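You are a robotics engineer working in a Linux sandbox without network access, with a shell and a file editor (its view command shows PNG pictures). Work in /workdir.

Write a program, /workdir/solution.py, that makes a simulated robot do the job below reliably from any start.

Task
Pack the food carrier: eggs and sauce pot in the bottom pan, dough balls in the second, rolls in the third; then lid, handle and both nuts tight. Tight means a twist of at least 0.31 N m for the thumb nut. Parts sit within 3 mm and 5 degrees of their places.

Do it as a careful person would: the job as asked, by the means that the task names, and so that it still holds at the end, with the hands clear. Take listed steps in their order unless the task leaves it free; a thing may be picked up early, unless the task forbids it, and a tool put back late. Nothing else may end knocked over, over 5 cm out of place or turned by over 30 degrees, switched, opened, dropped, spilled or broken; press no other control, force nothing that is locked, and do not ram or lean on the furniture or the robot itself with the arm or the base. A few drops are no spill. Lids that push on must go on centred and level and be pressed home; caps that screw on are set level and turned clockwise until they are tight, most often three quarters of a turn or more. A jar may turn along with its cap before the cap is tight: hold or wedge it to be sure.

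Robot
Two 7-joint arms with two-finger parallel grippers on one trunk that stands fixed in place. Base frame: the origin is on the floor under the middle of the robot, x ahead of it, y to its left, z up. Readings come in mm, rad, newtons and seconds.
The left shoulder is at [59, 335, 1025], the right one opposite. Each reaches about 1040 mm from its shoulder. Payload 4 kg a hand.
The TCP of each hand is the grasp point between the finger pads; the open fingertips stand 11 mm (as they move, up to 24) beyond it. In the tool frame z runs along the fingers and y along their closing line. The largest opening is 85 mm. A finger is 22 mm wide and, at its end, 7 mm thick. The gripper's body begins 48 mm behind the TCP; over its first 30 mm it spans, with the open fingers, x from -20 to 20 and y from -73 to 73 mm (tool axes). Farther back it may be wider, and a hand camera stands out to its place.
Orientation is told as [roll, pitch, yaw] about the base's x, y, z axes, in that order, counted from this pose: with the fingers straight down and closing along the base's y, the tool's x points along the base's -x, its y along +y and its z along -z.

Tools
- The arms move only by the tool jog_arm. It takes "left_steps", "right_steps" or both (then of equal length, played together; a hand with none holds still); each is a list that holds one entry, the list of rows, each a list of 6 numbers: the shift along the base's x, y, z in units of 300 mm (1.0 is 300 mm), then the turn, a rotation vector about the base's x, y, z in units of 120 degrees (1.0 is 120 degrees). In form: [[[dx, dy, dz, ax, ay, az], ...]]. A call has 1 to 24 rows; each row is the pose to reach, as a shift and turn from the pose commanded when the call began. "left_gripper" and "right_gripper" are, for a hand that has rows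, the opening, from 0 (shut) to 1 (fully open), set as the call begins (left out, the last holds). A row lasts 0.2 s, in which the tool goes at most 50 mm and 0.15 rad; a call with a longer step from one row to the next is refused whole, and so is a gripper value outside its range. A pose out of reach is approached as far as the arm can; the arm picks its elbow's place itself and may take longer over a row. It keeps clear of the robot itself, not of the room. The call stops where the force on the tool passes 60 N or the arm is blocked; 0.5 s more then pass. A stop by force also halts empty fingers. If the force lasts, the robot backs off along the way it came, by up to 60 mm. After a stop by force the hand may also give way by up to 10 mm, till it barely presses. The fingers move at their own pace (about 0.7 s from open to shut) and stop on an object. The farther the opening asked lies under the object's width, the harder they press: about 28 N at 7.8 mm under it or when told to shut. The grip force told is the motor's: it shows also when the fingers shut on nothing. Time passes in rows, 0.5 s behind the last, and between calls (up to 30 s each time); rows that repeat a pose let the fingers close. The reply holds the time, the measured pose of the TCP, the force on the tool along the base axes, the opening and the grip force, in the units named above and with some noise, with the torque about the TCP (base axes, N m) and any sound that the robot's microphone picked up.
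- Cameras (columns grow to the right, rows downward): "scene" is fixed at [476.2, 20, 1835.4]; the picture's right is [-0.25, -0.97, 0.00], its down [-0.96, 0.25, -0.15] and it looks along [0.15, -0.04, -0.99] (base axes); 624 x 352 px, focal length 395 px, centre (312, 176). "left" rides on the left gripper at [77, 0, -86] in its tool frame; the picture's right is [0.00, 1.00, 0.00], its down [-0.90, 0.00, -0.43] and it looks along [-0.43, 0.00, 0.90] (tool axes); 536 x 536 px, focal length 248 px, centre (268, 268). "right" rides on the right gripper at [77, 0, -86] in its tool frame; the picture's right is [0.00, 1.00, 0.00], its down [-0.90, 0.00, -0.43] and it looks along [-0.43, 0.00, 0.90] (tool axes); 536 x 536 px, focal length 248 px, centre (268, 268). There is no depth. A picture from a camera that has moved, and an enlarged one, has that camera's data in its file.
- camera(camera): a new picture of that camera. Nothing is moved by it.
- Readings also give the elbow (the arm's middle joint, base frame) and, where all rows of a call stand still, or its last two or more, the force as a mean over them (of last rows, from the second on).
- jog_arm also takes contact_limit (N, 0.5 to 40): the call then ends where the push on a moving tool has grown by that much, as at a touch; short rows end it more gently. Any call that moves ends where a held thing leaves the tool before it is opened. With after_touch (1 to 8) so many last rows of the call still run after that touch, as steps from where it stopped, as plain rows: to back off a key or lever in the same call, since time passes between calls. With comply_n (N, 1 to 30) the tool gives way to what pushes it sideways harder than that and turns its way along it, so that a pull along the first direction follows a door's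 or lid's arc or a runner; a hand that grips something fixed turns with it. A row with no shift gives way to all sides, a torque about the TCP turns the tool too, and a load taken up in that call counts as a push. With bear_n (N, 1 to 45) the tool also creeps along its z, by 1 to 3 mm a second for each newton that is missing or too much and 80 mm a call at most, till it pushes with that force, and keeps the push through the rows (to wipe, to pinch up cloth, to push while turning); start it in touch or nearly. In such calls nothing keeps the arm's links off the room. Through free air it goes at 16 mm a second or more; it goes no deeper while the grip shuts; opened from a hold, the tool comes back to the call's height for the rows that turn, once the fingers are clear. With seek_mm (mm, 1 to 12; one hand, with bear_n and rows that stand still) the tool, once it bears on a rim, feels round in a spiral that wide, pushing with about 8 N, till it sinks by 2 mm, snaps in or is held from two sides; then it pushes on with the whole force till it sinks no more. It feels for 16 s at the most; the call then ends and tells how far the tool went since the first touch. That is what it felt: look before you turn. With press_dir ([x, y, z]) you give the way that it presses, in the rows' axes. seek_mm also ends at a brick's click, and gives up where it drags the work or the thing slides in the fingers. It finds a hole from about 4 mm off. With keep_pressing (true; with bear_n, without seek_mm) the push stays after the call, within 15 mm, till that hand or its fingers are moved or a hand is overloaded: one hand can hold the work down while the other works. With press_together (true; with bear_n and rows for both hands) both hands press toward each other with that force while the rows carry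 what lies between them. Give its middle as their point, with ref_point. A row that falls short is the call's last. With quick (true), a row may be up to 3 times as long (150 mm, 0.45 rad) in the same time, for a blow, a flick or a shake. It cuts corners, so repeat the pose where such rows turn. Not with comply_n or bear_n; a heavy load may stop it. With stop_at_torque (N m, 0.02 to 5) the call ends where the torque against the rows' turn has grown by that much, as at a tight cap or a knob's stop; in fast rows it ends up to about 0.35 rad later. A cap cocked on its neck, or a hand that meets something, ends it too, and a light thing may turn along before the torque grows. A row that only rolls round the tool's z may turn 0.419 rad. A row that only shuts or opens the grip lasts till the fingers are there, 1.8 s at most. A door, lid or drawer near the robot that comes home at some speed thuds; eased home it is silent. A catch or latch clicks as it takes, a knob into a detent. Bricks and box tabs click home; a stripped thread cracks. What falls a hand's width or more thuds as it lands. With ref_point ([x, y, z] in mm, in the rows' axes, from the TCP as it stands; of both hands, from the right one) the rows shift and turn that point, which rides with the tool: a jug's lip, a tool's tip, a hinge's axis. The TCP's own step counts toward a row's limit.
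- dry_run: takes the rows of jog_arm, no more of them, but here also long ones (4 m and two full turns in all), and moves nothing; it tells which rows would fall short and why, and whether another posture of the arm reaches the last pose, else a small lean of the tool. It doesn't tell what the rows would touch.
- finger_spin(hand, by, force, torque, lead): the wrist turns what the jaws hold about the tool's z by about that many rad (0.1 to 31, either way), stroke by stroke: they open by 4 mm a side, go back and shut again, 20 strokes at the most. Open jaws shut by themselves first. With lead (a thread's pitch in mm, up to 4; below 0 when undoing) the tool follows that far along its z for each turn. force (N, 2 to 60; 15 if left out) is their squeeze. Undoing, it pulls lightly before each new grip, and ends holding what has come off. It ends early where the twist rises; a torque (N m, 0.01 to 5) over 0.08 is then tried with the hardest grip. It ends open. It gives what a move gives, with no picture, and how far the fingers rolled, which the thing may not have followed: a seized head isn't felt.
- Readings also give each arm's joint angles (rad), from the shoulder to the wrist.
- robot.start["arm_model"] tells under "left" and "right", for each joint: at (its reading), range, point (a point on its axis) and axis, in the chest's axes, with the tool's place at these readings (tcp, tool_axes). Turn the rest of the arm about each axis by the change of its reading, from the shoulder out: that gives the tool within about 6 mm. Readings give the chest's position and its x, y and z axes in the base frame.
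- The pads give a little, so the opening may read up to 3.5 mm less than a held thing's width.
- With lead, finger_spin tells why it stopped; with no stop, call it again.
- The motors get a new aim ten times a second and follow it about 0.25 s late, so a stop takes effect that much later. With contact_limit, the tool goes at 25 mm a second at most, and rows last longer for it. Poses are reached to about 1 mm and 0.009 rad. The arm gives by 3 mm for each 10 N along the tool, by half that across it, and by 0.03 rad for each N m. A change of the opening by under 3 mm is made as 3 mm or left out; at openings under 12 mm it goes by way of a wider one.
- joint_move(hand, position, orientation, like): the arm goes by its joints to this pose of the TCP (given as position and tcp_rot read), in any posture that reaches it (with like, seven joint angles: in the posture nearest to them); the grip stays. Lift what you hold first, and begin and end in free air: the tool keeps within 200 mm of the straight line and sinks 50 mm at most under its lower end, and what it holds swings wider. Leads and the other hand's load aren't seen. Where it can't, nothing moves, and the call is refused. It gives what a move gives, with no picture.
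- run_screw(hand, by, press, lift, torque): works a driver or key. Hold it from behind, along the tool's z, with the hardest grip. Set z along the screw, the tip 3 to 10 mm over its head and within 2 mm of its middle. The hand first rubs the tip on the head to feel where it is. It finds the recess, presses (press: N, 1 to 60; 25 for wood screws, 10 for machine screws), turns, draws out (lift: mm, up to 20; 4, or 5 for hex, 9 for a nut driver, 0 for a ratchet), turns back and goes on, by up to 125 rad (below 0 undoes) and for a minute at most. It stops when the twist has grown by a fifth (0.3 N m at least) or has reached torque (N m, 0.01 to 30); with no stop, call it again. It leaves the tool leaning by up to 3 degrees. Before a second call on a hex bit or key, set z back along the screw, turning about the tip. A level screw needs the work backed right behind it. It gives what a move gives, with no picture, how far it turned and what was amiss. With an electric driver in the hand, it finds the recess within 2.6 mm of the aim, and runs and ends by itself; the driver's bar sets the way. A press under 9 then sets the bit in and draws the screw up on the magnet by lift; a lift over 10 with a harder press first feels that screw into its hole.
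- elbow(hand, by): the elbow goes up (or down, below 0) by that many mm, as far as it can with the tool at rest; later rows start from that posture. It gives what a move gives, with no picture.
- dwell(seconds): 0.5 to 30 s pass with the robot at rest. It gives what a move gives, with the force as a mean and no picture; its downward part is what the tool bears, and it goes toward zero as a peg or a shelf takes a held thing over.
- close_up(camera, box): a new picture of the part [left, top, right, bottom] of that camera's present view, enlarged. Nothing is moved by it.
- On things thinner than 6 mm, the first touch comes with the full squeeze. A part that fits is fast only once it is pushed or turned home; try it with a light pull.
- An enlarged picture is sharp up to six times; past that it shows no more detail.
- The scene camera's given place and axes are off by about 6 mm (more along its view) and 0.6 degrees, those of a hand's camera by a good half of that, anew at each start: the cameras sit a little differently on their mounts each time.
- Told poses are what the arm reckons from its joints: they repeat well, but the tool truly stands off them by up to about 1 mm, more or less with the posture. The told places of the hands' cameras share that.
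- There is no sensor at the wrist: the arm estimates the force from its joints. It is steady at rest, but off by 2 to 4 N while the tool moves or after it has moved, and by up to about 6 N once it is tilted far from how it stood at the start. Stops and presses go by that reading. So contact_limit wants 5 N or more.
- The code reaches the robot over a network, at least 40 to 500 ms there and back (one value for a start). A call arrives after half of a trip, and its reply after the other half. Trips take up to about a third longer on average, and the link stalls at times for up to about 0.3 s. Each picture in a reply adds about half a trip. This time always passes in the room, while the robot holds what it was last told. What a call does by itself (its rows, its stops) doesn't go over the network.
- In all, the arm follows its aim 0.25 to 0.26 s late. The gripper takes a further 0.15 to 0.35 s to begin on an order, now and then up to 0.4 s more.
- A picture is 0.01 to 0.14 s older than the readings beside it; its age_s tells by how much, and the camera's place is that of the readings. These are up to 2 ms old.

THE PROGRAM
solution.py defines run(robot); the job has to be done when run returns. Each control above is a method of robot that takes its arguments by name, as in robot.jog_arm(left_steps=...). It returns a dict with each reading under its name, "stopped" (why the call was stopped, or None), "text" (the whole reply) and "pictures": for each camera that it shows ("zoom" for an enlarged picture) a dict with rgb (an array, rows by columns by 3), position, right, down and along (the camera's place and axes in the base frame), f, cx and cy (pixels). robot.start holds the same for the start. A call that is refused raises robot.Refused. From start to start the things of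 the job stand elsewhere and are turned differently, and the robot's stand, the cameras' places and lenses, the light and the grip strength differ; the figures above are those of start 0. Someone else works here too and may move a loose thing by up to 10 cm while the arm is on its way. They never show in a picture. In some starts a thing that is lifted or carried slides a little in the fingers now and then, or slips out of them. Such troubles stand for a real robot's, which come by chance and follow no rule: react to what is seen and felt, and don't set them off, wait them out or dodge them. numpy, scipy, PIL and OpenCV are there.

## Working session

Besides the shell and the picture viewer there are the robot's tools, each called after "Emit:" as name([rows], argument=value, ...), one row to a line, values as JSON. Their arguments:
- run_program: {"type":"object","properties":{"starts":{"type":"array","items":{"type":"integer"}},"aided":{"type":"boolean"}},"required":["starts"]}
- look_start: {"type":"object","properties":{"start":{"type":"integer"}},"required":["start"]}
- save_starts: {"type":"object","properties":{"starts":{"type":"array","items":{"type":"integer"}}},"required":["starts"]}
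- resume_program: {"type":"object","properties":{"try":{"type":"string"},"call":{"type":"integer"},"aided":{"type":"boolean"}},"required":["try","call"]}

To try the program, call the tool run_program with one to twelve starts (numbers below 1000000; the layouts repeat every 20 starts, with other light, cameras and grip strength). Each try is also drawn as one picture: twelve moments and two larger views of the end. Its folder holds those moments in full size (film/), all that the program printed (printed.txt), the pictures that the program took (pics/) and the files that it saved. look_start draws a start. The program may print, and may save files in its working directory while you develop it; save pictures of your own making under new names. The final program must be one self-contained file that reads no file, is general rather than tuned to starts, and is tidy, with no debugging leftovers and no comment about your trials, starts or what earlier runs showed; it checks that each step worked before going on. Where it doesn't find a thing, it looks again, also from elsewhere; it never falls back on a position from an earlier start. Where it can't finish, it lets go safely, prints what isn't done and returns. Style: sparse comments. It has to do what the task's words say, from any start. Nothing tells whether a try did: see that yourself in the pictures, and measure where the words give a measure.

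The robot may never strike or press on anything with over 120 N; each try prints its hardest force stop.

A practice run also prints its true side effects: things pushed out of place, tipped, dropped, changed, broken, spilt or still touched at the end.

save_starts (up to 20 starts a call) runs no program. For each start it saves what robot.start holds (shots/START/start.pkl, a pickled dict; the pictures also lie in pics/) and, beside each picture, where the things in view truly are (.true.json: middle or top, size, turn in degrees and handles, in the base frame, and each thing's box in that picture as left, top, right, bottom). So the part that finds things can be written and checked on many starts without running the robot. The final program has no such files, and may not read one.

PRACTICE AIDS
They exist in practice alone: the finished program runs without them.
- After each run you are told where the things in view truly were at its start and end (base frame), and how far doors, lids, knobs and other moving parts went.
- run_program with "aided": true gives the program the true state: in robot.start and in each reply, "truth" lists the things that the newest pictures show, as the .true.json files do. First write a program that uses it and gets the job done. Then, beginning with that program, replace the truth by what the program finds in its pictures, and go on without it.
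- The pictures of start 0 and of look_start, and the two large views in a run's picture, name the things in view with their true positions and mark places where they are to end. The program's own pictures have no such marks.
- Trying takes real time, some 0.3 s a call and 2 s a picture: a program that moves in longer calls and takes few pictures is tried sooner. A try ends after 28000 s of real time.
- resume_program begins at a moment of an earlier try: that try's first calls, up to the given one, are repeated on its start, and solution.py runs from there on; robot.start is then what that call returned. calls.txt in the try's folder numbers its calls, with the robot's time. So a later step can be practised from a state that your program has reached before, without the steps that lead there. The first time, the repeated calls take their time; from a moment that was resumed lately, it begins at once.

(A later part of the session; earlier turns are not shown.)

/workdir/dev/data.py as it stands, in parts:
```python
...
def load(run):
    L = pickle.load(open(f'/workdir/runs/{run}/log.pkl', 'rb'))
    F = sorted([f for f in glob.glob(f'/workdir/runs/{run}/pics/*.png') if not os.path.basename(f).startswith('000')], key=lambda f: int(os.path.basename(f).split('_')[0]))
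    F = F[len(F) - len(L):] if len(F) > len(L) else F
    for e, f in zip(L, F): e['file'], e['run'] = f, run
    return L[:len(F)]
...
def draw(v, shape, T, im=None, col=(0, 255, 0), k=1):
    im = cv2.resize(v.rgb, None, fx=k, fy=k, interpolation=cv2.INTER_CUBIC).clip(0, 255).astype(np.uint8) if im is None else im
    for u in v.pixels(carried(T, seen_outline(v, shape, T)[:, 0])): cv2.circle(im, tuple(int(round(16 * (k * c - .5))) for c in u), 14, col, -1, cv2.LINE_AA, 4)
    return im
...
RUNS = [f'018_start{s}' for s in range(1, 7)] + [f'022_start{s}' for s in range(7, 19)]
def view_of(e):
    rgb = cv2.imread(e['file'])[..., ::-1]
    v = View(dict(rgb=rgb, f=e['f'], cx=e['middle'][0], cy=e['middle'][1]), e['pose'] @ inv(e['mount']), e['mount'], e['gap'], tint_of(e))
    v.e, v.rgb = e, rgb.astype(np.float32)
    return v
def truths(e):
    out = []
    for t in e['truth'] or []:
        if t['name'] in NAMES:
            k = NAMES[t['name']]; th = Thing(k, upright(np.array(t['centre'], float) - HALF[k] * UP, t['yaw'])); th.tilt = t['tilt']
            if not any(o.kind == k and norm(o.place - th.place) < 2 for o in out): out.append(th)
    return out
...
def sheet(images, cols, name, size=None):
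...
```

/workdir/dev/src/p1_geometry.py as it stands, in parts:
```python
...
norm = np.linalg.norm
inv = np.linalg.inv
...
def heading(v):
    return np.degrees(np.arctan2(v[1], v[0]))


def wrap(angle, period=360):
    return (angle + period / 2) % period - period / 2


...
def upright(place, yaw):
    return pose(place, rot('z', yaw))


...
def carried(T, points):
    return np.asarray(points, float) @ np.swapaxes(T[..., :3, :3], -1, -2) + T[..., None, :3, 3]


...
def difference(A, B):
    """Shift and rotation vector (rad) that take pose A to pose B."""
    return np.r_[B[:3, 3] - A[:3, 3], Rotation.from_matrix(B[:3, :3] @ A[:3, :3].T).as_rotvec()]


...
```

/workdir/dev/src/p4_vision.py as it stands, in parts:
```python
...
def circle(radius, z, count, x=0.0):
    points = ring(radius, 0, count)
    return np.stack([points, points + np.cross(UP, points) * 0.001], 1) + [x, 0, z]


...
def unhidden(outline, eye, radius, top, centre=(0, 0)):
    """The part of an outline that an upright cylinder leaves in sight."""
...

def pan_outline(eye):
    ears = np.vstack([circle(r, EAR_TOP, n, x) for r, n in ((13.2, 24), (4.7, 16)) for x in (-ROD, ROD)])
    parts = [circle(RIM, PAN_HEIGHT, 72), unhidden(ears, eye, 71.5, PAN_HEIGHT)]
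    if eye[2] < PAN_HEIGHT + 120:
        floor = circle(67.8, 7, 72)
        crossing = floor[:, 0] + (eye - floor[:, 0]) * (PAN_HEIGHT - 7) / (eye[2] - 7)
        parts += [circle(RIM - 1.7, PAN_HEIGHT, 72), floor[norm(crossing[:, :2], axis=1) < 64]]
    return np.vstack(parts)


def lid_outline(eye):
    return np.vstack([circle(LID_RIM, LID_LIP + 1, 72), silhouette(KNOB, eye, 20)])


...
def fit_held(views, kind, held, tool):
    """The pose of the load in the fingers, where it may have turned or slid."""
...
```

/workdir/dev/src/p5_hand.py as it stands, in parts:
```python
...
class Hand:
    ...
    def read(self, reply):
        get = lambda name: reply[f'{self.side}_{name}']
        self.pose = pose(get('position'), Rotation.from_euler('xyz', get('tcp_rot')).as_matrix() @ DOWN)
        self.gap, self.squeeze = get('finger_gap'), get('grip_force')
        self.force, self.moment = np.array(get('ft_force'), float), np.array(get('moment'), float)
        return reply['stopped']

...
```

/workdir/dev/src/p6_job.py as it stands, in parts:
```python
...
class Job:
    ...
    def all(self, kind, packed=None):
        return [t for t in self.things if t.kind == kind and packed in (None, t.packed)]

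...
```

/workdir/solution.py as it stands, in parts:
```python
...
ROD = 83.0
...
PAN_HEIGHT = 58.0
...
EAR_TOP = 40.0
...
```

```bash
cd /workdir/dev; cat src/t4_truth.py; cat data.py; cat t_held.py; cat par.sh; cat tr.py; cat res.py
```

```text
NAMES = {'stacking pan': 'pan', 'boiled egg': 'egg', 'sauce pot': 'pot', 'dough ball': 'ball', 'knotted roll': 'roll',
         'carrier lid': 'lid', 'carrier handle': 'handle', 'thumb nut': 'nut', 'bottom pan': 'carrier'}
HALF = {'pan': 29, 'egg': 20.5, 'pot': 19.3, 'ball': 17, 'roll': 20, 'lid': 14, 'handle': 34.7, 'nut': 8, 'carrier': 110.8}


def truths(view):
    out = []
    for t in view.truth:
        if t['name'] in NAMES:
            k = NAMES[t['name']]
            th = Thing(k, upright(np.array(t['centre'], float) - HALF[k] * UP, t['yaw']))
            if not any(o.kind == k and norm(o.place - th.place) < 2 for o in out):
                out.append(th)
    return out


def like(T, to, period):
    return upright(T[:3, 3], heading(to[:3, 0]) + wrap(heading(T[:3, 0]) - heading(to[:3, 0]), period))


def find_level(views):
    return 728.0


def in_plain_view(view, thing, things):
    return view.sees(thing.place[None] + thing.height * UP)[0] and norm(view.place - thing.place) < 420


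def find_things(view, level, packed):
    out = [t for t in truths(view) if t.place[2] < level + 15]
    if packed:
        c = [t for t in packed if t.kind == 'carrier'][0]
        out = [t for t in out if t.kind != 'carrier' and norm((t.place - c.place)[:2]) > 68]
    for t in out:
        if abs(t.place[2] - level) < 4:
            t.pose = at_height(t.pose, level)
    return out


def refit(thing, view):
    for t in find_things(view, 728, []):
        if t.kind == thing.kind and norm(t.place - thing.place) < 8:
            return like(t.pose, thing.pose, 180 if SYMMETRY[t.kind] == 180 else 30 if t.kind == 'nut' else 0.01)


def find_carrier(view, carrier, tier):
    for t in truths(view):
        if t.kind == 'carrier':
            return like(at_height(t.pose, 728), carrier.pose, 180)
    return carrier.pose


def find_rods(views, carrier):
    return find_carrier(views[-1], carrier, 0)


def find_packed_food(view, floor, kinds):
    out = [t for t in truths(view) if t.kind in kinds and norm((t.place - floor[:3, 3])[:2]) < 68]
    for t in out:
        t.pose = at_height(t.pose, floor[2, 3]) if abs(t.place[2] - floor[2, 3]) < 6 else t.pose
    return out


def fit_held(hand, carrier):
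    kind = hand.load.kind
    if kind == 'nut':
        view = hand.look(hand.held[:3, 3] + 16 * UP, 3)
    else:
        if kind != 'lid':
            holes = carried(hand.held, [(x, 0, 40 if kind == 'pan' else 26) for x in (-ROD, ROD)])
            hand.look(holes[np.argmax(carried(inv(hand.pose), holes)[:, 0])], 3)
        view = hand.look()
    c = [t for t in truths(view) if t.kind == kind]
    if not c:
        return hand.held
    t = min(c, key=lambda t: norm(t.place - hand.held[:3, 3]))
    T = like(t.pose, hand.held, 180 if SYMMETRY[kind] == 180 else 30 if kind == 'nut' else 0.01)
    d = difference(hand.held, T)
    d[3:5] = 0
    d = np.sign(d) * np.maximum(abs(d) - [.4, .4, .5, 0, 0, 0.007], 0)
    return pose(hand.held[:3, 3] + d[:3], Rotation.from_rotvec(d[3:]).as_matrix() @ hand.held[:3, :3])


def seat_error(view, thing, seat):
    return min([norm(t.place - seat[:3, 3]) for t in truths(view) if t.kind == thing.kind] + [9])


def fit_nut(view, nut):
    t = min([t for t in truths(view) if t.kind == 'nut'], key=lambda t: norm(t.place - nut.place))
    return like(t.pose, nut.pose, 30)


import pickle, glob, os, json, sys, time, numpy as np, cv2
for _p in ('p1_geometry', 'p2_parts', 'p3_camera', 'p4_vision', 'p5_hand', 'p6_job'):
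    _f = f'/workdir/dev/src/{_p}.py'
    if os.path.exists(_f): exec(compile(open(_f).read(), _f, 'exec'))
np.set_printoptions(suppress=True, linewidth=220, precision=2)
NAMES = {'stacking pan': 'pan', 'boiled egg': 'egg', 'sauce pot': 'pot', 'dough ball': 'ball', 'knotted roll': 'roll',
         'carrier lid': 'lid', 'carrier handle': 'handle', 'thumb nut': 'nut', 'bottom pan': 'carrier'}
HALF = {'pan': 29, 'egg': 20.5, 'pot': 19.3, 'ball': 17, 'roll': 20, 'lid': 14, 'handle': 34.7, 'nut': 8, 'carrier': 110.8}
def load(run):
    L = pickle.load(open(f'/workdir/runs/{run}/log.pkl', 'rb'))
    F = sorted([f for f in glob.glob(f'/workdir/runs/{run}/pics/*.png') if not os.path.basename(f).startswith('000')], key=lambda f: int(os.path.basename(f).split('_')[0]))
    F = F[len(F) - len(L):] if len(F) > len(L) else F
    for e, f in zip(L, F): e['file'], e['run'] = f, run
    return L[:len(F)]
TINTS = {}
def tint_of(e):
    key = e['run'], e['side']
    if key not in TINTS:
        TINTS[key] = np.zeros(2)
        v = view_of([f for f in load(e['run']) if f['side'] == e['side']][0])
        pts = np.array([(x, y, 728) for y in range(-40, 200, 5) for x in (660, 670, 680)])
        TINTS[key] = np.median(v.colour(pts)[v.sees(pts)], 0)
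    return TINTS[key]
def draw(v, shape, T, im=None, col=(0, 255, 0), k=1):
    im = cv2.resize(v.rgb, None, fx=k, fy=k, interpolation=cv2.INTER_CUBIC).clip(0, 255).astype(np.uint8) if im is None else im
    for u in v.pixels(carried(T, seen_outline(v, shape, T)[:, 0])): cv2.circle(im, tuple(int(round(16 * (k * c - .5))) for c in u), 14, col, -1, cv2.LINE_AA, 4)
    return im
def crop(im, v, place, half, k=1):
    u = v.pixels([place])[0] * k; h = int(half * v.scale(place) * k)
    return cv2.getRectSubPix(im, (2 * h, 2 * h), (float(u[0]), float(u[1])))
RUNS = [f'018_start{s}' for s in range(1, 7)] + [f'022_start{s}' for s in range(7, 19)]
def view_of(e):
    rgb = cv2.imread(e['file'])[..., ::-1]
    v = View(dict(rgb=rgb, f=e['f'], cx=e['middle'][0], cy=e['middle'][1]), e['pose'] @ inv(e['mount']), e['mount'], e['gap'], tint_of(e))
    v.e, v.rgb = e, rgb.astype(np.float32)
    return v
def truths(e):
    out = []
    for t in e['truth'] or []:
        if t['name'] in NAMES:
            k = NAMES[t['name']]; th = Thing(k, upright(np.array(t['centre'], float) - HALF[k] * UP, t['yaw'])); th.tilt = t['tilt']
            if not any(o.kind == k and norm(o.place - th.place) < 2 for o in out): out.append(th)
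    return out
def known(e):
    out = []
    for k, T, packed, lost in e['things']:
        t = Thing(k, T); t.packed, t.lost = packed, lost; out.append(t)
    return out
def sheet(images, cols, name, size=None):
    ims = [np.clip(i, 0, 255).astype(np.uint8) for i in images]
    ims = [cv2.cvtColor(i, cv2.COLOR_GRAY2RGB) if i.ndim == 2 else i for i in ims]
    if size: ims = [cv2.resize(i, (size, int(size * i.shape[0] / i.shape[1])), interpolation=cv2.INTER_AREA if size < i.shape[1] else cv2.INTER_CUBIC) for i in ims]
    h, w = max(i.shape[0] for i in ims), max(i.shape[1] for i in ims)
    out = np.zeros((h * ((len(ims) + cols - 1) // cols), w * cols, 3), np.uint8)
    for k, i in enumerate(ims): out[k // cols * h:k // cols * h + i.shape[0], k % cols * w:k % cols * w + i.shape[1]] = i
    cv2.imwrite('/workdir/tmp/' + name, out[..., ::-1])
exec(open('/workdir/dev/data.py').read())
def d6(A,B): return difference(A,B)*[1,1,1,57.3,57.3,57.3]
for run in RUNS[:6][int(sys.argv[1])::int(sys.argv[2])]:
    L=load(run); last=None
    for i,e in enumerate(L):
        if 'fit_held' in e['tag'] and e['load'] in sys.argv[3:] and (not e['zoom'] or e['load']=='nut'):
            k=e['load']; V=[view_of(f) for f in (L[i-1:i+1] if k in('pan','handle') else [e])]
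            held=e['tool']@inv(e['grip']); t0=time.process_time()
            T=fit_nut(V[0],held,(3,3,1,2,2,10)) if k=='nut' else fit_held(V,k,held,e['tool'])[1]
            tr=min([t for t in truths(e) if t.kind==k],key=lambda t:norm(t.place-held[:3,3]),default=None)
            if tr is None: continue
            P=upright(tr.place,heading(held[:3,0])+wrap(tr.yaw-heading(held[:3,0]),{'lid':1e-3,'nut':30}.get(k,180)))
            if last!=(k,e['tag']): print(run[-1],e['n'],k,e['tag'].split('/')[-2],'vs truth',d6(P,T),'tilt',tr.tilt,'vs held',d6(held,T),'q',[float(round(quality(v,OUTLINES[k],T)[0],2)) for v in V])
            last=k,e['tag']
#!/bin/bash
export OMP_NUM_THREADS=1 OPENBLAS_NUM_THREADS=1; cd /workdir
f=$1; shift
python3 $f 0 2 "$@" > tmp/o1 2>&1 & python3 $f 1 2 "$@" > tmp/o2 2>&1; wait; cat tmp/o1 tmp/o2
import sys,pickle,re,numpy as np
# tr.py run from to [kinds]: trace with truth
d=sys.argv[1]; a,b=int(sys.argv[2]),int(sys.argv[3]); kinds=sys.argv[4].split(',') if len(sys.argv)>4 else []
L={e['n']:e for e in pickle.load(open(f'/workdir/runs/{d}/log.pkl','rb'))}
for l in open(f'/workdir/runs/{d}/trace.txt'):
    m=re.match(r'(\d+) ',l)
    if not m:
        if a<=n<=b: print(l.rstrip())
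        continue
    n=int(m.group(1))
    if a<=n<=b:
        l=re.sub(r' q \[.*?\]','',l.rstrip()); l=re.sub(r' M \[.*?\]','',l) if 'M' not in kinds else l
        l=re.sub(r'\s+',' ',l).replace('stopped in row','row').replace('; the commanded pose is now the measured one','').replace(', ',' ')
        if n in L and L[n]['truth']:
            S={(t['name'][-4:],*map(int,t['centre']),int(t['yaw']),t['tilt']) for t in L[n]['truth'] if any(k in t['name'] for k in kinds)}
            l+=' '+' '.join('%s(%d %d %d y%d t%d)'%s for s in sorted(S))
        print(l[:260])
import re,collections,sys,glob
D=collections.defaultdict(lambda:collections.defaultdict(list))
for d in sorted(glob.glob(f'/workdir/runs/{sys.argv[1]}_start*')):
    for l in open(d+'/trace.txt'):
        if l.startswith('RES'):
            w=l.split(); m=[(float(a),float(b),c) for a,b,c in re.findall(r'([\d.]+)/([\d.]+)(!?)',l)]
            bad=any(c or b>7.5 for a,b,c in m) or max(a for a,b,c in m)-min(a for a,b,c in m)>1.3
            D[w[1]][d.split('start')[-1]].append('X' if bad else '%.1f'%m[-1][1])
for k,v in D.items(): print('%-8s'%k,' | '.join(s+': '+' '.join('%3s'%y for y in x) for s,x in v.items()))
```

```bash
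cd /workdir; cat > tmp/v1.py <<'EOF'
exec(open('/workdir/dev/data.py').read())
ims=[]
for run in ('018_start2','018_start6'):
    L=load(run); n=0
    for i,e in enumerate(L):
        if 'fit_held' in e['tag'] and e['load']=='pan' and not e['zoom']:
            V=[view_of(f) for f in L[i-1:i+1]]
            held=e['tool']@inv(e['grip'])
            T=fit_held(V,'pan',held,e['tool'])[1]
            print(run,e['n'],e['tag'],e['tool'][:3,3], carried(inv(T),[V[1].place]))
            ims+=[draw(V[1],pan_outline,T,k=2)]
            break
sheet(ims,2,'a.png',900)
EOF
python3 tmp/v1.py
```

```text
018_start2 77 stack_pan/thread_on/line_up/fit_held [760.8 103.1 983.3] [[-73.93  -2.64 168.7 ]]
018_start6 81 stack_pan/thread_on/line_up/fit_held [760.4 102.6 982.6] [[-79.43   0.66 178.57]]
```

View /workdir/tmp/a.png

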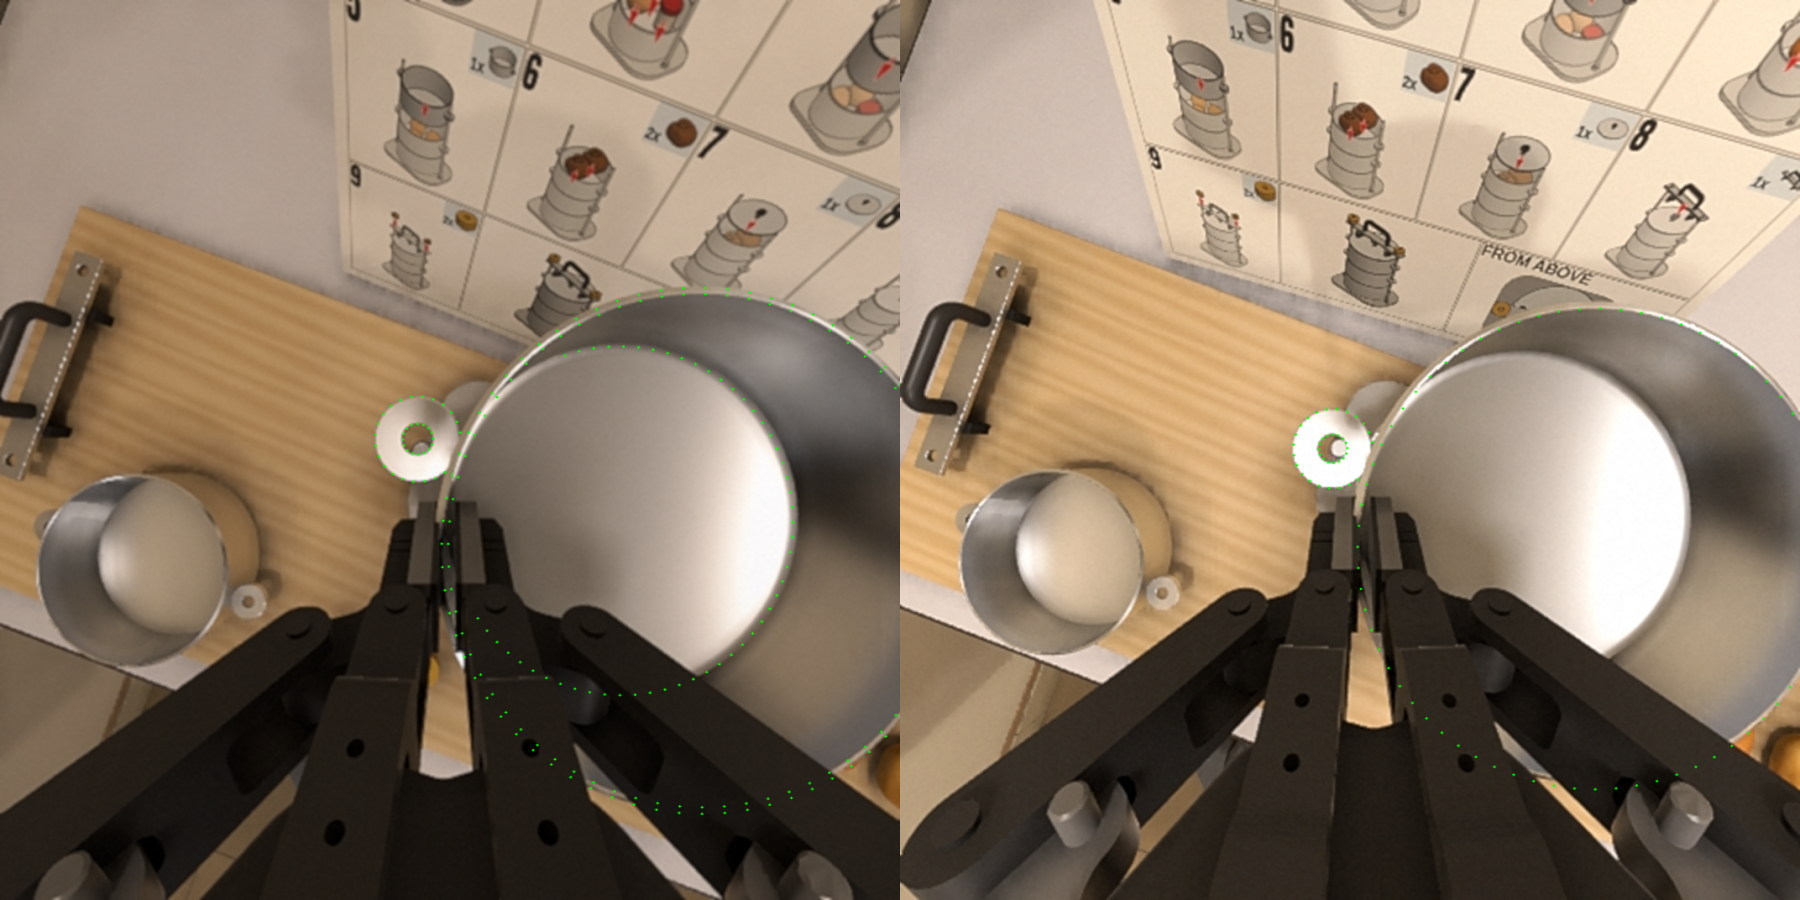

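```bash
cd /workdir; cat > tmp/t_pan.py <<'EOF'
exec(open('/workdir/dev/data.py').read())
def d6(A,B): return difference(A,B)*[1,1,1,57.3,57.3,57.3]
def mk(radii,floor):
    def f(eye):
        ears = np.vstack([circle(r, EAR_TOP, n, x) for r, n in ((13.2, 24), (4.7, 16)) for x in (-ROD, ROD)])
        parts = [circle(r, z, 96) for r,z in radii]+[unhidden(ears, eye, 71.5, PAN_HEIGHT)]
        if floor:
            fl = circle(*floor, 72)
            crossing = fl[:, 0] + (eye - fl[:, 0]) * (PAN_HEIGHT - floor[1]) / (eye[2] - floor[1])
            parts.append(fl[norm(crossing[:, :2], axis=1) < 64])
        return np.vstack(parts)
    return f
VAR={'both+floor':mk([(70.1,58),(68.4,58)],(67.8,7)),'both':mk([(70.1,58),(68.4,58)],None),'in68.0':mk([(68.0,58)],None),'in68.4':mk([(68.4,58)],None),'in68.8':mk([(68.8,58)],None),'in68.4+floor':mk([(68.4,58)],(67.8,7))}
cases=[]
for run in RUNS[:6]:
    L=load(run); last=None
    for i,e in enumerate(L):
        if 'fit_held' in e['tag'] and e['load']=='pan' and not e['zoom']:
            if last is None or e['n']-last>25: cases.append((run,L[i-1:i+1]))
            last=e['n']
for name in list(VAR)[int(sys.argv[1])::int(sys.argv[2])]:
    OUTLINES['pan']=VAR[name]; R=[]
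    for run,E in cases:
        e=E[1]; V=[view_of(f) for f in E]; held=e['tool']@inv(e['grip'])
        q,T=fit_held(V,'pan',held,e['tool'])
        tr=min([t for t in truths(e) if t.kind=='pan'],key=lambda t:norm(t.place-held[:3,3]))
        P=upright(tr.place,heading(held[:3,0])+wrap(tr.yaw-heading(held[:3,0]),180))
        R.append([*d6(P,T),q,tr.tilt, carried(inv(e['tool']),[T[:3,3]])[0][1]])
    R=np.array(R); print(name,len(R),'\n mean',R.mean(0),'\n std ',R.std(0),'\n yaw',R[:,5])
EOF
dev/par.sh tmp/t_pan.py
```

```text
both+floor 10 
 mean [ 0.2   0.02  0.5   0.39 -1.39 -0.73  0.69  0.7  67.63] 
 std  [0.69 0.55 0.4  0.41 1.05 0.54 0.03 0.46 0.27] 
 yaw [-1.36 -0.56  0.72 -0.63 -0.95 -0.88 -1.11 -0.84 -1.02 -0.65]
in68.0 10 
 mean [-1.27 -1.16  2.89 -1.56  2.99  0.25  0.82  0.7  68.21] 
 std  [2.14 1.17 2.27 1.02 1.82 0.58 0.01 0.46 0.25] 
 yaw [-0.31  0.49  0.72  1.05 -0.42 -0.32 -0.62  0.75  0.36  0.83]
in68.8 10 
 mean [-2.07 -1.15  3.2  -1.46  2.45 -0.52  0.87  0.7  67.92] 
 std  [2.99 1.37 3.39 1.18 2.79 0.69 0.02 0.46 0.24] 
 yaw [-1.96 -0.9   0.1   0.37 -1.3  -0.96 -0.2  -0.13 -0.27  0.04]
both 10 
 mean [-2.05 -0.39  2.27  0.01  2.23 -0.56  0.75  0.7  67.22] 
 std  [1.93 0.69 2.34 0.86 3.33 0.57 0.02 0.46 0.34] 
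 yaw [-1.53 -0.59  0.7  -0.74 -0.99 -0.74 -0.26 -0.29 -1.   -0.17]
in68.4 10 
 mean [-2.54 -1.52  4.12 -2.01  3.61 -0.34  0.84  0.7  68.1 ] 
 std  [2.11 1.15 2.52 0.97 1.98 0.68 0.02 0.46 0.26] 
 yaw [-1.02  0.22  0.62  0.65 -1.07 -0.62 -0.91  0.35 -1.05 -0.54]
in68.4+floor 10 
 mean [ 0.87 -0.21  0.06 -0.35  0.15  0.44  0.81  0.7  68.09] 
 std  [0.6  0.47 0.46 0.18 0.37 0.24 0.02 0.46 0.23] 
 yaw [-0.08  0.79  0.6   0.72  0.33  0.51  0.39  0.5   0.16  0.44]
```

```bash
cd /workdir; python3 - <<'EOF'
s=open('tmp/t_pan.py').read()
import re
s=re.sub(r"VAR=\{.*\}\n","VAR={f'{r}/{fr}/{fz}':mk([(r,58)],(fr,fz)) for r,fr,fz in [(68.6,67.8,7),(68.8,67.8,7),(69,67.8,7),(68.8,68.2,7),(68.8,67.4,7),(68.8,67.8,6)]}\n",s)
open('tmp/t_pan.py','w').write(s)
EOF
dev/par.sh tmp/t_pan.py
```

```text
68.6/67.8/7 10 
 mean [ 0.76 -0.17  0.01 -0.41 -0.17  0.22  0.84  0.7  68.02] 
 std  [0.61 0.44 0.4  0.23 0.35 0.25 0.02 0.46 0.22] 
 yaw [-0.24  0.65  0.41  0.55  0.13  0.27 -0.    0.21  0.01  0.19]
69/67.8/7 10 
 mean [ 0.52 -0.17 -0.02 -0.24 -0.56 -0.13  0.84  0.7  67.93] 
 std  [0.62 0.48 0.42 0.17 0.27 0.27 0.02 0.46 0.25] 
 yaw [-0.66  0.2   0.1   0.25 -0.18  0.05 -0.25 -0.25 -0.33 -0.24]
68.8/67.4/7 10 
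 mean [ 0.74 -0.24  0.05 -0.43 -0.62  0.    0.84  0.7  68.07] 
 std  [0.66 0.41 0.35 0.31 0.44 0.27 0.01 0.46 0.23] 
 yaw [-0.58  0.29  0.24  0.35 -0.28  0.09 -0.12  0.03 -0.09  0.09]
68.8/67.8/7 10 
 mean [ 0.63 -0.17 -0.01 -0.38 -0.37  0.03  0.84  0.7  67.96] 
 std  [0.6  0.46 0.43 0.16 0.34 0.27 0.01 0.46 0.23] 
 yaw [-0.56  0.33  0.25  0.35 -0.08  0.13 -0.14  0.09 -0.22  0.1 ]
68.8/68.2/7 10 
 mean [ 0.53 -0.09 -0.02 -0.26 -0.16  0.05  0.84  0.7  67.86] 
 std  [0.64 0.44 0.38 0.25 0.39 0.27 0.01 0.46 0.2 ] 
 yaw [-0.49  0.44  0.26  0.36 -0.06  0.13 -0.11  0.05 -0.2   0.13]
68.8/67.8/6 10 
 mean [ 0.56 -0.27  0.19 -0.46 -0.35  0.    0.84  0.7  68.04] 
 std  [0.54 0.6  0.35 0.47 0.49 0.32 0.01 0.46 0.33] 
 yaw [-0.62  0.25  0.24  0.59 -0.23  0.1  -0.16  0.01 -0.25  0.09]
```

```bash
cd /workdir; python3 - <<'EOF'
s=open('dev/src/p4_vision.py').read()
old=s[s.index("def pan_outline(eye):"):s.index("def lid_outline")]
new='''def pan_outline(eye):
    ears = np.vstack([circle(r, EAR_TOP, n, x) for r, n in ((13.2, 24), (4.7, 16)) for x in (-ROD, ROD)])
    ears = unhidden(ears, eye, 71.5, PAN_HEIGHT)
    if eye[2] > PAN_HEIGHT + 170:
        return np.vstack([circle(RIM, PAN_HEIGHT, 72), ears])
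    # From near by, the rim's inner edge and the floor's edge stand out.
    floor = circle(68, 7, 72)
    crossing = floor[:, 0] + (eye - floor[:, 0]) * (PAN_HEIGHT - 7) / (eye[2] - 7)
    return np.vstack([circle(68.8, PAN_HEIGHT, 96), ears, floor[norm(crossing[:, :2], axis=1) < 64]])


'''
open('dev/src/p4_vision.py','w').write(s.replace(old,new))
EOF
ls start0/pics; ls; cat start0/pics/000_scene.json | head -50; ls shots/0 shots/0/pics; python3 -c "
import json
d=json.load(open('/workdir/shots/0/pics/000_scene.true.json'))
print(json.dumps(d)[:2500])"; cat dev/t_refit.py dev/t_refit2.py
```

```text
000_left.json
000_left.png
000_right.json
000_right.png
000_scene.json
000_scene.png
__pycache__
dev
pics
runs
shots
solution.py
start0
tmp
{"position": [476.2, 20.0, 1835.4], "right": [-0.2527, -0.9675, 0.0], "down": [-0.9566, 0.2498, -0.15], "along": [0.1452, -0.0379, -0.9887], "f": 395.2, "cx": 312.0, "cy": 176.0, "age_s": 0.112}shots/0:
pics
start.pkl

shots/0/pics:
000_left.json
000_left.png
000_left.true.json
000_right.json
000_right.png
000_right.true.json
000_scene.json
000_scene.png
000_scene.true.json
{"time_s": 0.0, "things": [{"name": "stacking pan", "centre": [629.0, 305.0, 757.0], "size": [193.0, 140.0, 58.0], "yaw": -90.0, "tilt": 0, "foot_top_z": [728.0, 786.0], "box": [171, 176, 233, 208]}, {"name": "stacking pan", "centre": [799.0, 305.0, 757.0], "size": [193.0, 140.0, 58.0], "yaw": -90.0, "tilt": 0, "foot_top_z": [728.0, 786.0], "box": [150, 116, 220, 170]}, {"name": "boiled egg", "centre": [594.0, -113.0, 748.0], "size": [55.0, 42.0, 42.0], "yaw": -88.0, "tilt": 8, "foot_top_z": [724.0, 773.0], "box": [341, 170, 360, 186]}, {"name": "boiled egg", "centre": [594.0, -198.0, 748.0], "size": [55.0, 42.0, 42.0], "yaw": -88.0, "tilt": 8, "foot_top_z": [724.0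, 773.0], "box": [371, 163, 390, 178]}, {"name": "sauce pot", "centre": [594.0, -280.0, 747.0], "size": [42.0, 42.0, 39.0], "yaw": -90.0, "tilt": 0, "foot_top_z": [728.0, 767.0], "box": [401, 154, 418, 170]}, {"name": "dough ball", "centre": [678.0, -107.0, 745.0], "size": [44.0, 43.0, 40.0], "yaw": -84.0, "tilt": 18, "foot_top_z": [717.0, 773.0], "box": [333, 142, 349, 158]}, {"name": "dough ball", "centre": [678.0, -182.0, 745.0], "size": [44.0, 43.0, 40.0], "yaw": -84.0, "tilt": 18, "foot_top_z": [717.0, 773.0], "box": [359, 135, 374, 151]}, {"name": "dough ball", "centre": [678.0, -257.0, 745.0], "size": [44.0, 43.0, 40.0], "yaw": -84.0, "tilt": 18, "foot_top_z": [717.0, 773.0], "box": [384, 129, 400, 145]}, {"name": "knotted roll", "centre": [674.0, -345.0, 748.0], "size": [71.0, 54.0, 40.0], "yaw": -90.0, "tilt": 0, "foot_top_z": [728.0, 768.0], "box": [410, 120, 437, 141]}, {"name": "knotted roll", "centre": [764.0, -345.0, 748.0], "size": [71.0, 54.0, 40.0], "yaw": -90.0, "tilt": 0, "foot_top_z": [728.0, 768.0], "box": [401, 90, 427, 111]}, {"name": "carrier lid", "centre": [804.0, -175.0, 742.0], "size": [142.0, 142.0, 28.0], "yaw": -90.0, "tilt": 0, "foot_top_z": [728.0, 756.0], "handles": [[804.0, -175.0, 752.0]], "box": [327, 79, 377, 127]}, {"name": "carrier handle", "centre": [744.0, 450.0, 763.0], "size": [194.0, 34.0, 69.0], "yaw": 0.0, "tilt": 0, "foot_top_z": [728.0, 797.0], "handles": [[744.0, 450.0, 788.0]], "box": [128, 142, 153, 208]}, {"name": "thumb nut", "centre": [614.0, 140.0, 736.0], "size": [30.0, 30.0, 16.0], "yaw": -90.0, "tilt": 0, "foot_top_z": [728.0, 744.0], "box": [255, 189, 266, 199]}, {"name": "thumb nut", "centre": [614.0, 75.0, 736.0], "size": [30.0, 30.0, 16.0], "yaw": -90.0, "tilt": 0, "foot_top_z": [728.0, 744.0], "box": [278, 183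, 289, 194]}, {"name": "
exec(open('/workdir/dev/data.py').read())
import collections
def err(t,T):
    d=difference(t.pose,T); per={'nut':30,'pot':1e-3,'ball':1e-3,'lid':1e-3}.get(t.kind,180)
    return np.r_[d[:2],wrap(heading(T[:3,0])-t.yaw,per)]
R=[]
np.random.seed(1)
for run in RUNS[int(sys.argv[1])::int(sys.argv[2])]:
    L=load(run); first=truths(dict(truth=L[0]['truth']+L[1]['truth']))
    for e in L:
        if e['zoom'] or e['load'] or ('pick' not in e['tag'] and np.random.rand()<.7): continue
        v=view_of(e); TR=truths(e); K=known(e) or first
        for t in TR:
            if t.kind!='carrier' and t.place[2]<733:
                t.pose=at_height(t.pose,728)
                near=norm((t.place-e['tool'][:3,3])[:2])<(75 if t.kind=='pan' else 25) and 'pick' in e['tag']
                plain=in_plain_view(v,t,[o for o in TR if o.kind in WALLS])
                if plain or near:
                    T0=shifted(t.pose,np.r_[np.random.uniform(-3,3,2),0])@upright((0,0,0),np.random.uniform(-1,1))
                    s,T=locate(v,t.kind,T0,6,TURNS['nut'] if t.kind=='nut' else (0,))
                    R.append(('near' if near else 'far',t.kind,s,err(t,T),run,e['n'],plain))
        for t in first:
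            if t.kind!='carrier' and not any(norm((o.place-t.place)[:2])<12 for o in TR):
                t.pose=at_height(t.pose,728)
                if in_plain_view(v,t,[o for o in TR if o.kind in WALLS]):
                    R.append(('gone',t.kind,locate(v,t.kind,t.pose,6)[0],np.zeros(3),run,e['n'],True))
pickle.dump(R,open(f'/workdir/tmp/r{sys.argv[1]}.pkl','wb'))
import pickle,numpy as np
np.set_printoptions(suppress=True,precision=2,linewidth=200)
R=sum([pickle.load(open(f'/workdir/tmp/r{i}.pkl','rb')) for i in (0,1)],[])
for c in ('near','far','gone'):
    for k in sorted({r[1] for r in R}):
        S=[r for r in R if r[:2]==(c,k)]
        if not S: continue
        s=np.array([r[2] for r in S]); e=np.array([r[3] for r in S])
        bad=[(r[4],r[5],round(r[2],2)) for r in S if (r[2]>.45 if c=='gone' else r[2]<.55)][:4]
        print(c,k,len(S),'plain',sum(r[6] for r in S),'score',np.percentile(s,[0,5,50,100]),*(['mean',e.mean(0),'sd',e.std(0),'max',abs(e).max(0)] if c!='gone' else []),bad or '')
```

View /workdir/start0/pics/000_scene.png

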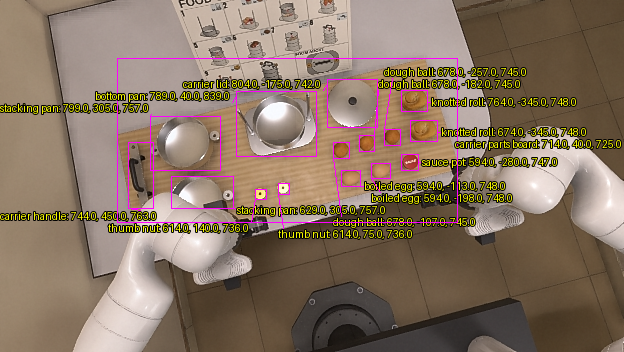

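```bash
cd /workdir; cat > tmp/v2.py <<'EOF'
exec(open('/workdir/dev/data.py').read())
best=[]
for run in RUNS[:6]:
    for e in load(run):
        if not e['zoom']:
            P=e['pose']; l=(np.array([[1120,60,760.],[1120,200,760.],[1120,-100,760.]])-P[:3,3])@P[:3,:3]
            uv=268+248*l[:,:2]/l[:,2:]
            if (uv>5).all() and (uv<530).all() and (l[:,2]>0).all(): best.append((norm(l[0]),e))
best.sort(key=lambda b:b[0]); print(len(best),[(round(b[0]),b[1]['run'],b[1]['n']) for b in best[:6]])
sheet([view_of(best[0][1]).rgb[:270]],1,'a.png',1600)
EOF
python3 tmp/v2.py; ls tmp | head -100; dev/par.sh dev/t_refit.py; python3 dev/t_refit2.py | grep pan
```

```text
77 [(373, '018_start4', 151), (374, '018_start2', 147), (376, '018_start1', 148), (387, '018_start6', 165), (393, '018_start5', 154), (408, '018_start4', 232)]
a.png
a.py
b.png
grip.pkl
m.png
m1.png
m2.png
mock
o1
o2
r0.pkl
r1.pkl
t_pan.py
tab.py
v1.py
v2.py
x_views.py
near pan 20 plain 20 score [0.82 0.82 0.87 0.92] mean [1.13 0.51 0.1 ] sd [0.48 0.72 0.24] max [2.08 1.7  0.54] 
far pan 76 plain 76 score [0.64 0.71 0.79 0.89] mean [ 0.13 -0.49 -0.02] sd [1.09 1.1  0.31] max [3.42 3.47 1.14] 
gone pan 45 plain 45 score [0.01 0.01 0.07 0.19] 
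```

View /workdir/tmp/a.png

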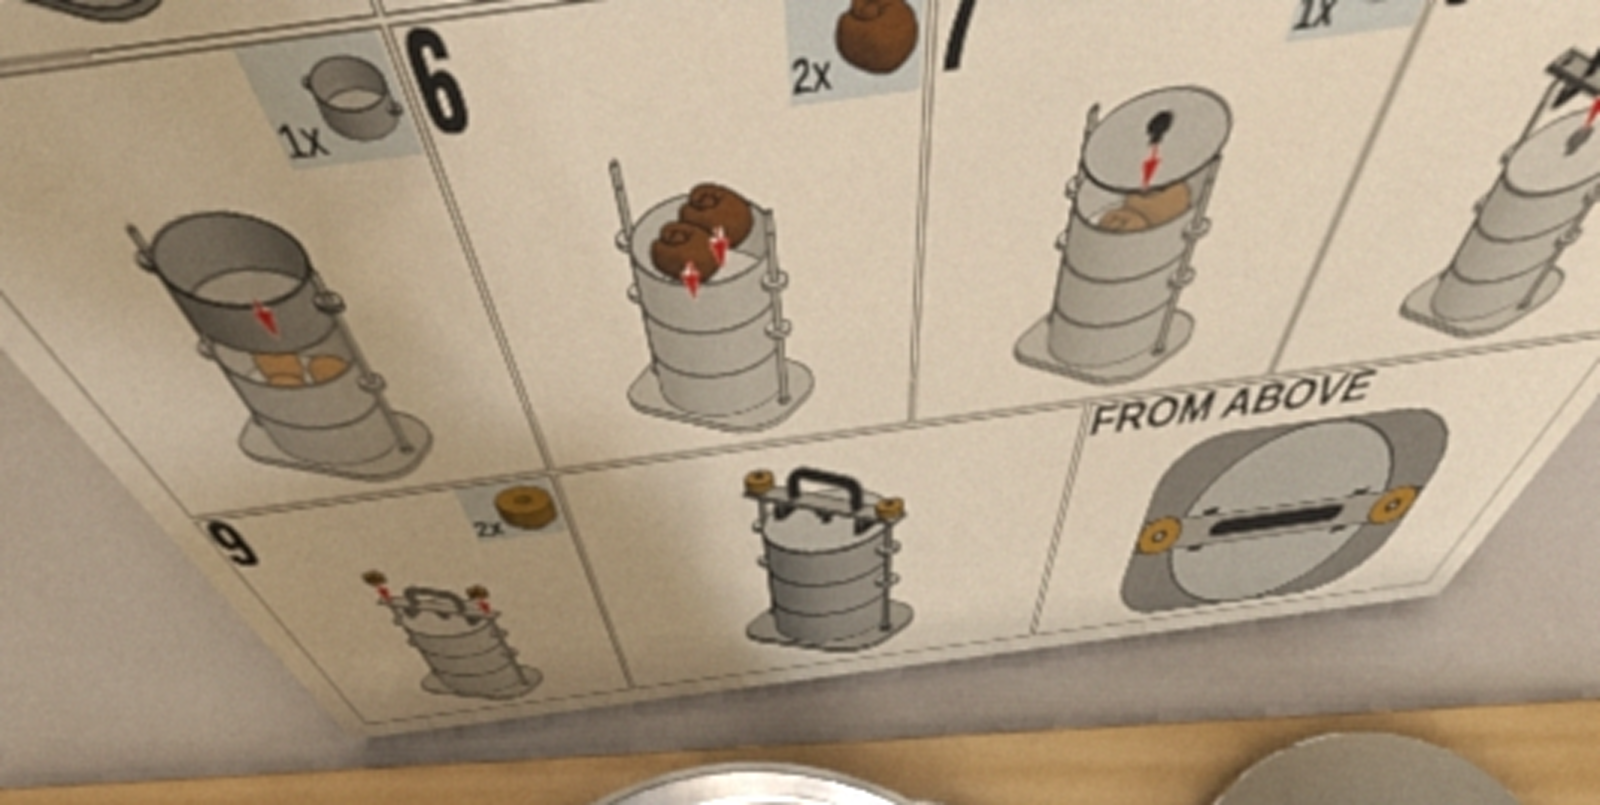

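```bash
cd /workdir; python3 - <<'EOF'
import cv2,numpy as np,glob
ims=[]
for s in (0,1,2,3):
    im=cv2.imread(f'shots/{s}/pics/000_scene.png')[:110,150:420]
    ims.append(cv2.resize(im,None,fx=3,fy=3,interpolation=cv2.INTER_CUBIC))
cv2.imwrite('tmp/a.png',np.vstack([np.hstack(ims[:2]),np.hstack(ims[2:])]))
EOF
ls runs/001*/pics pics | head -40
```

```text
pics:ls: cannot access 'runs/001*/pics': No such file or directory
```

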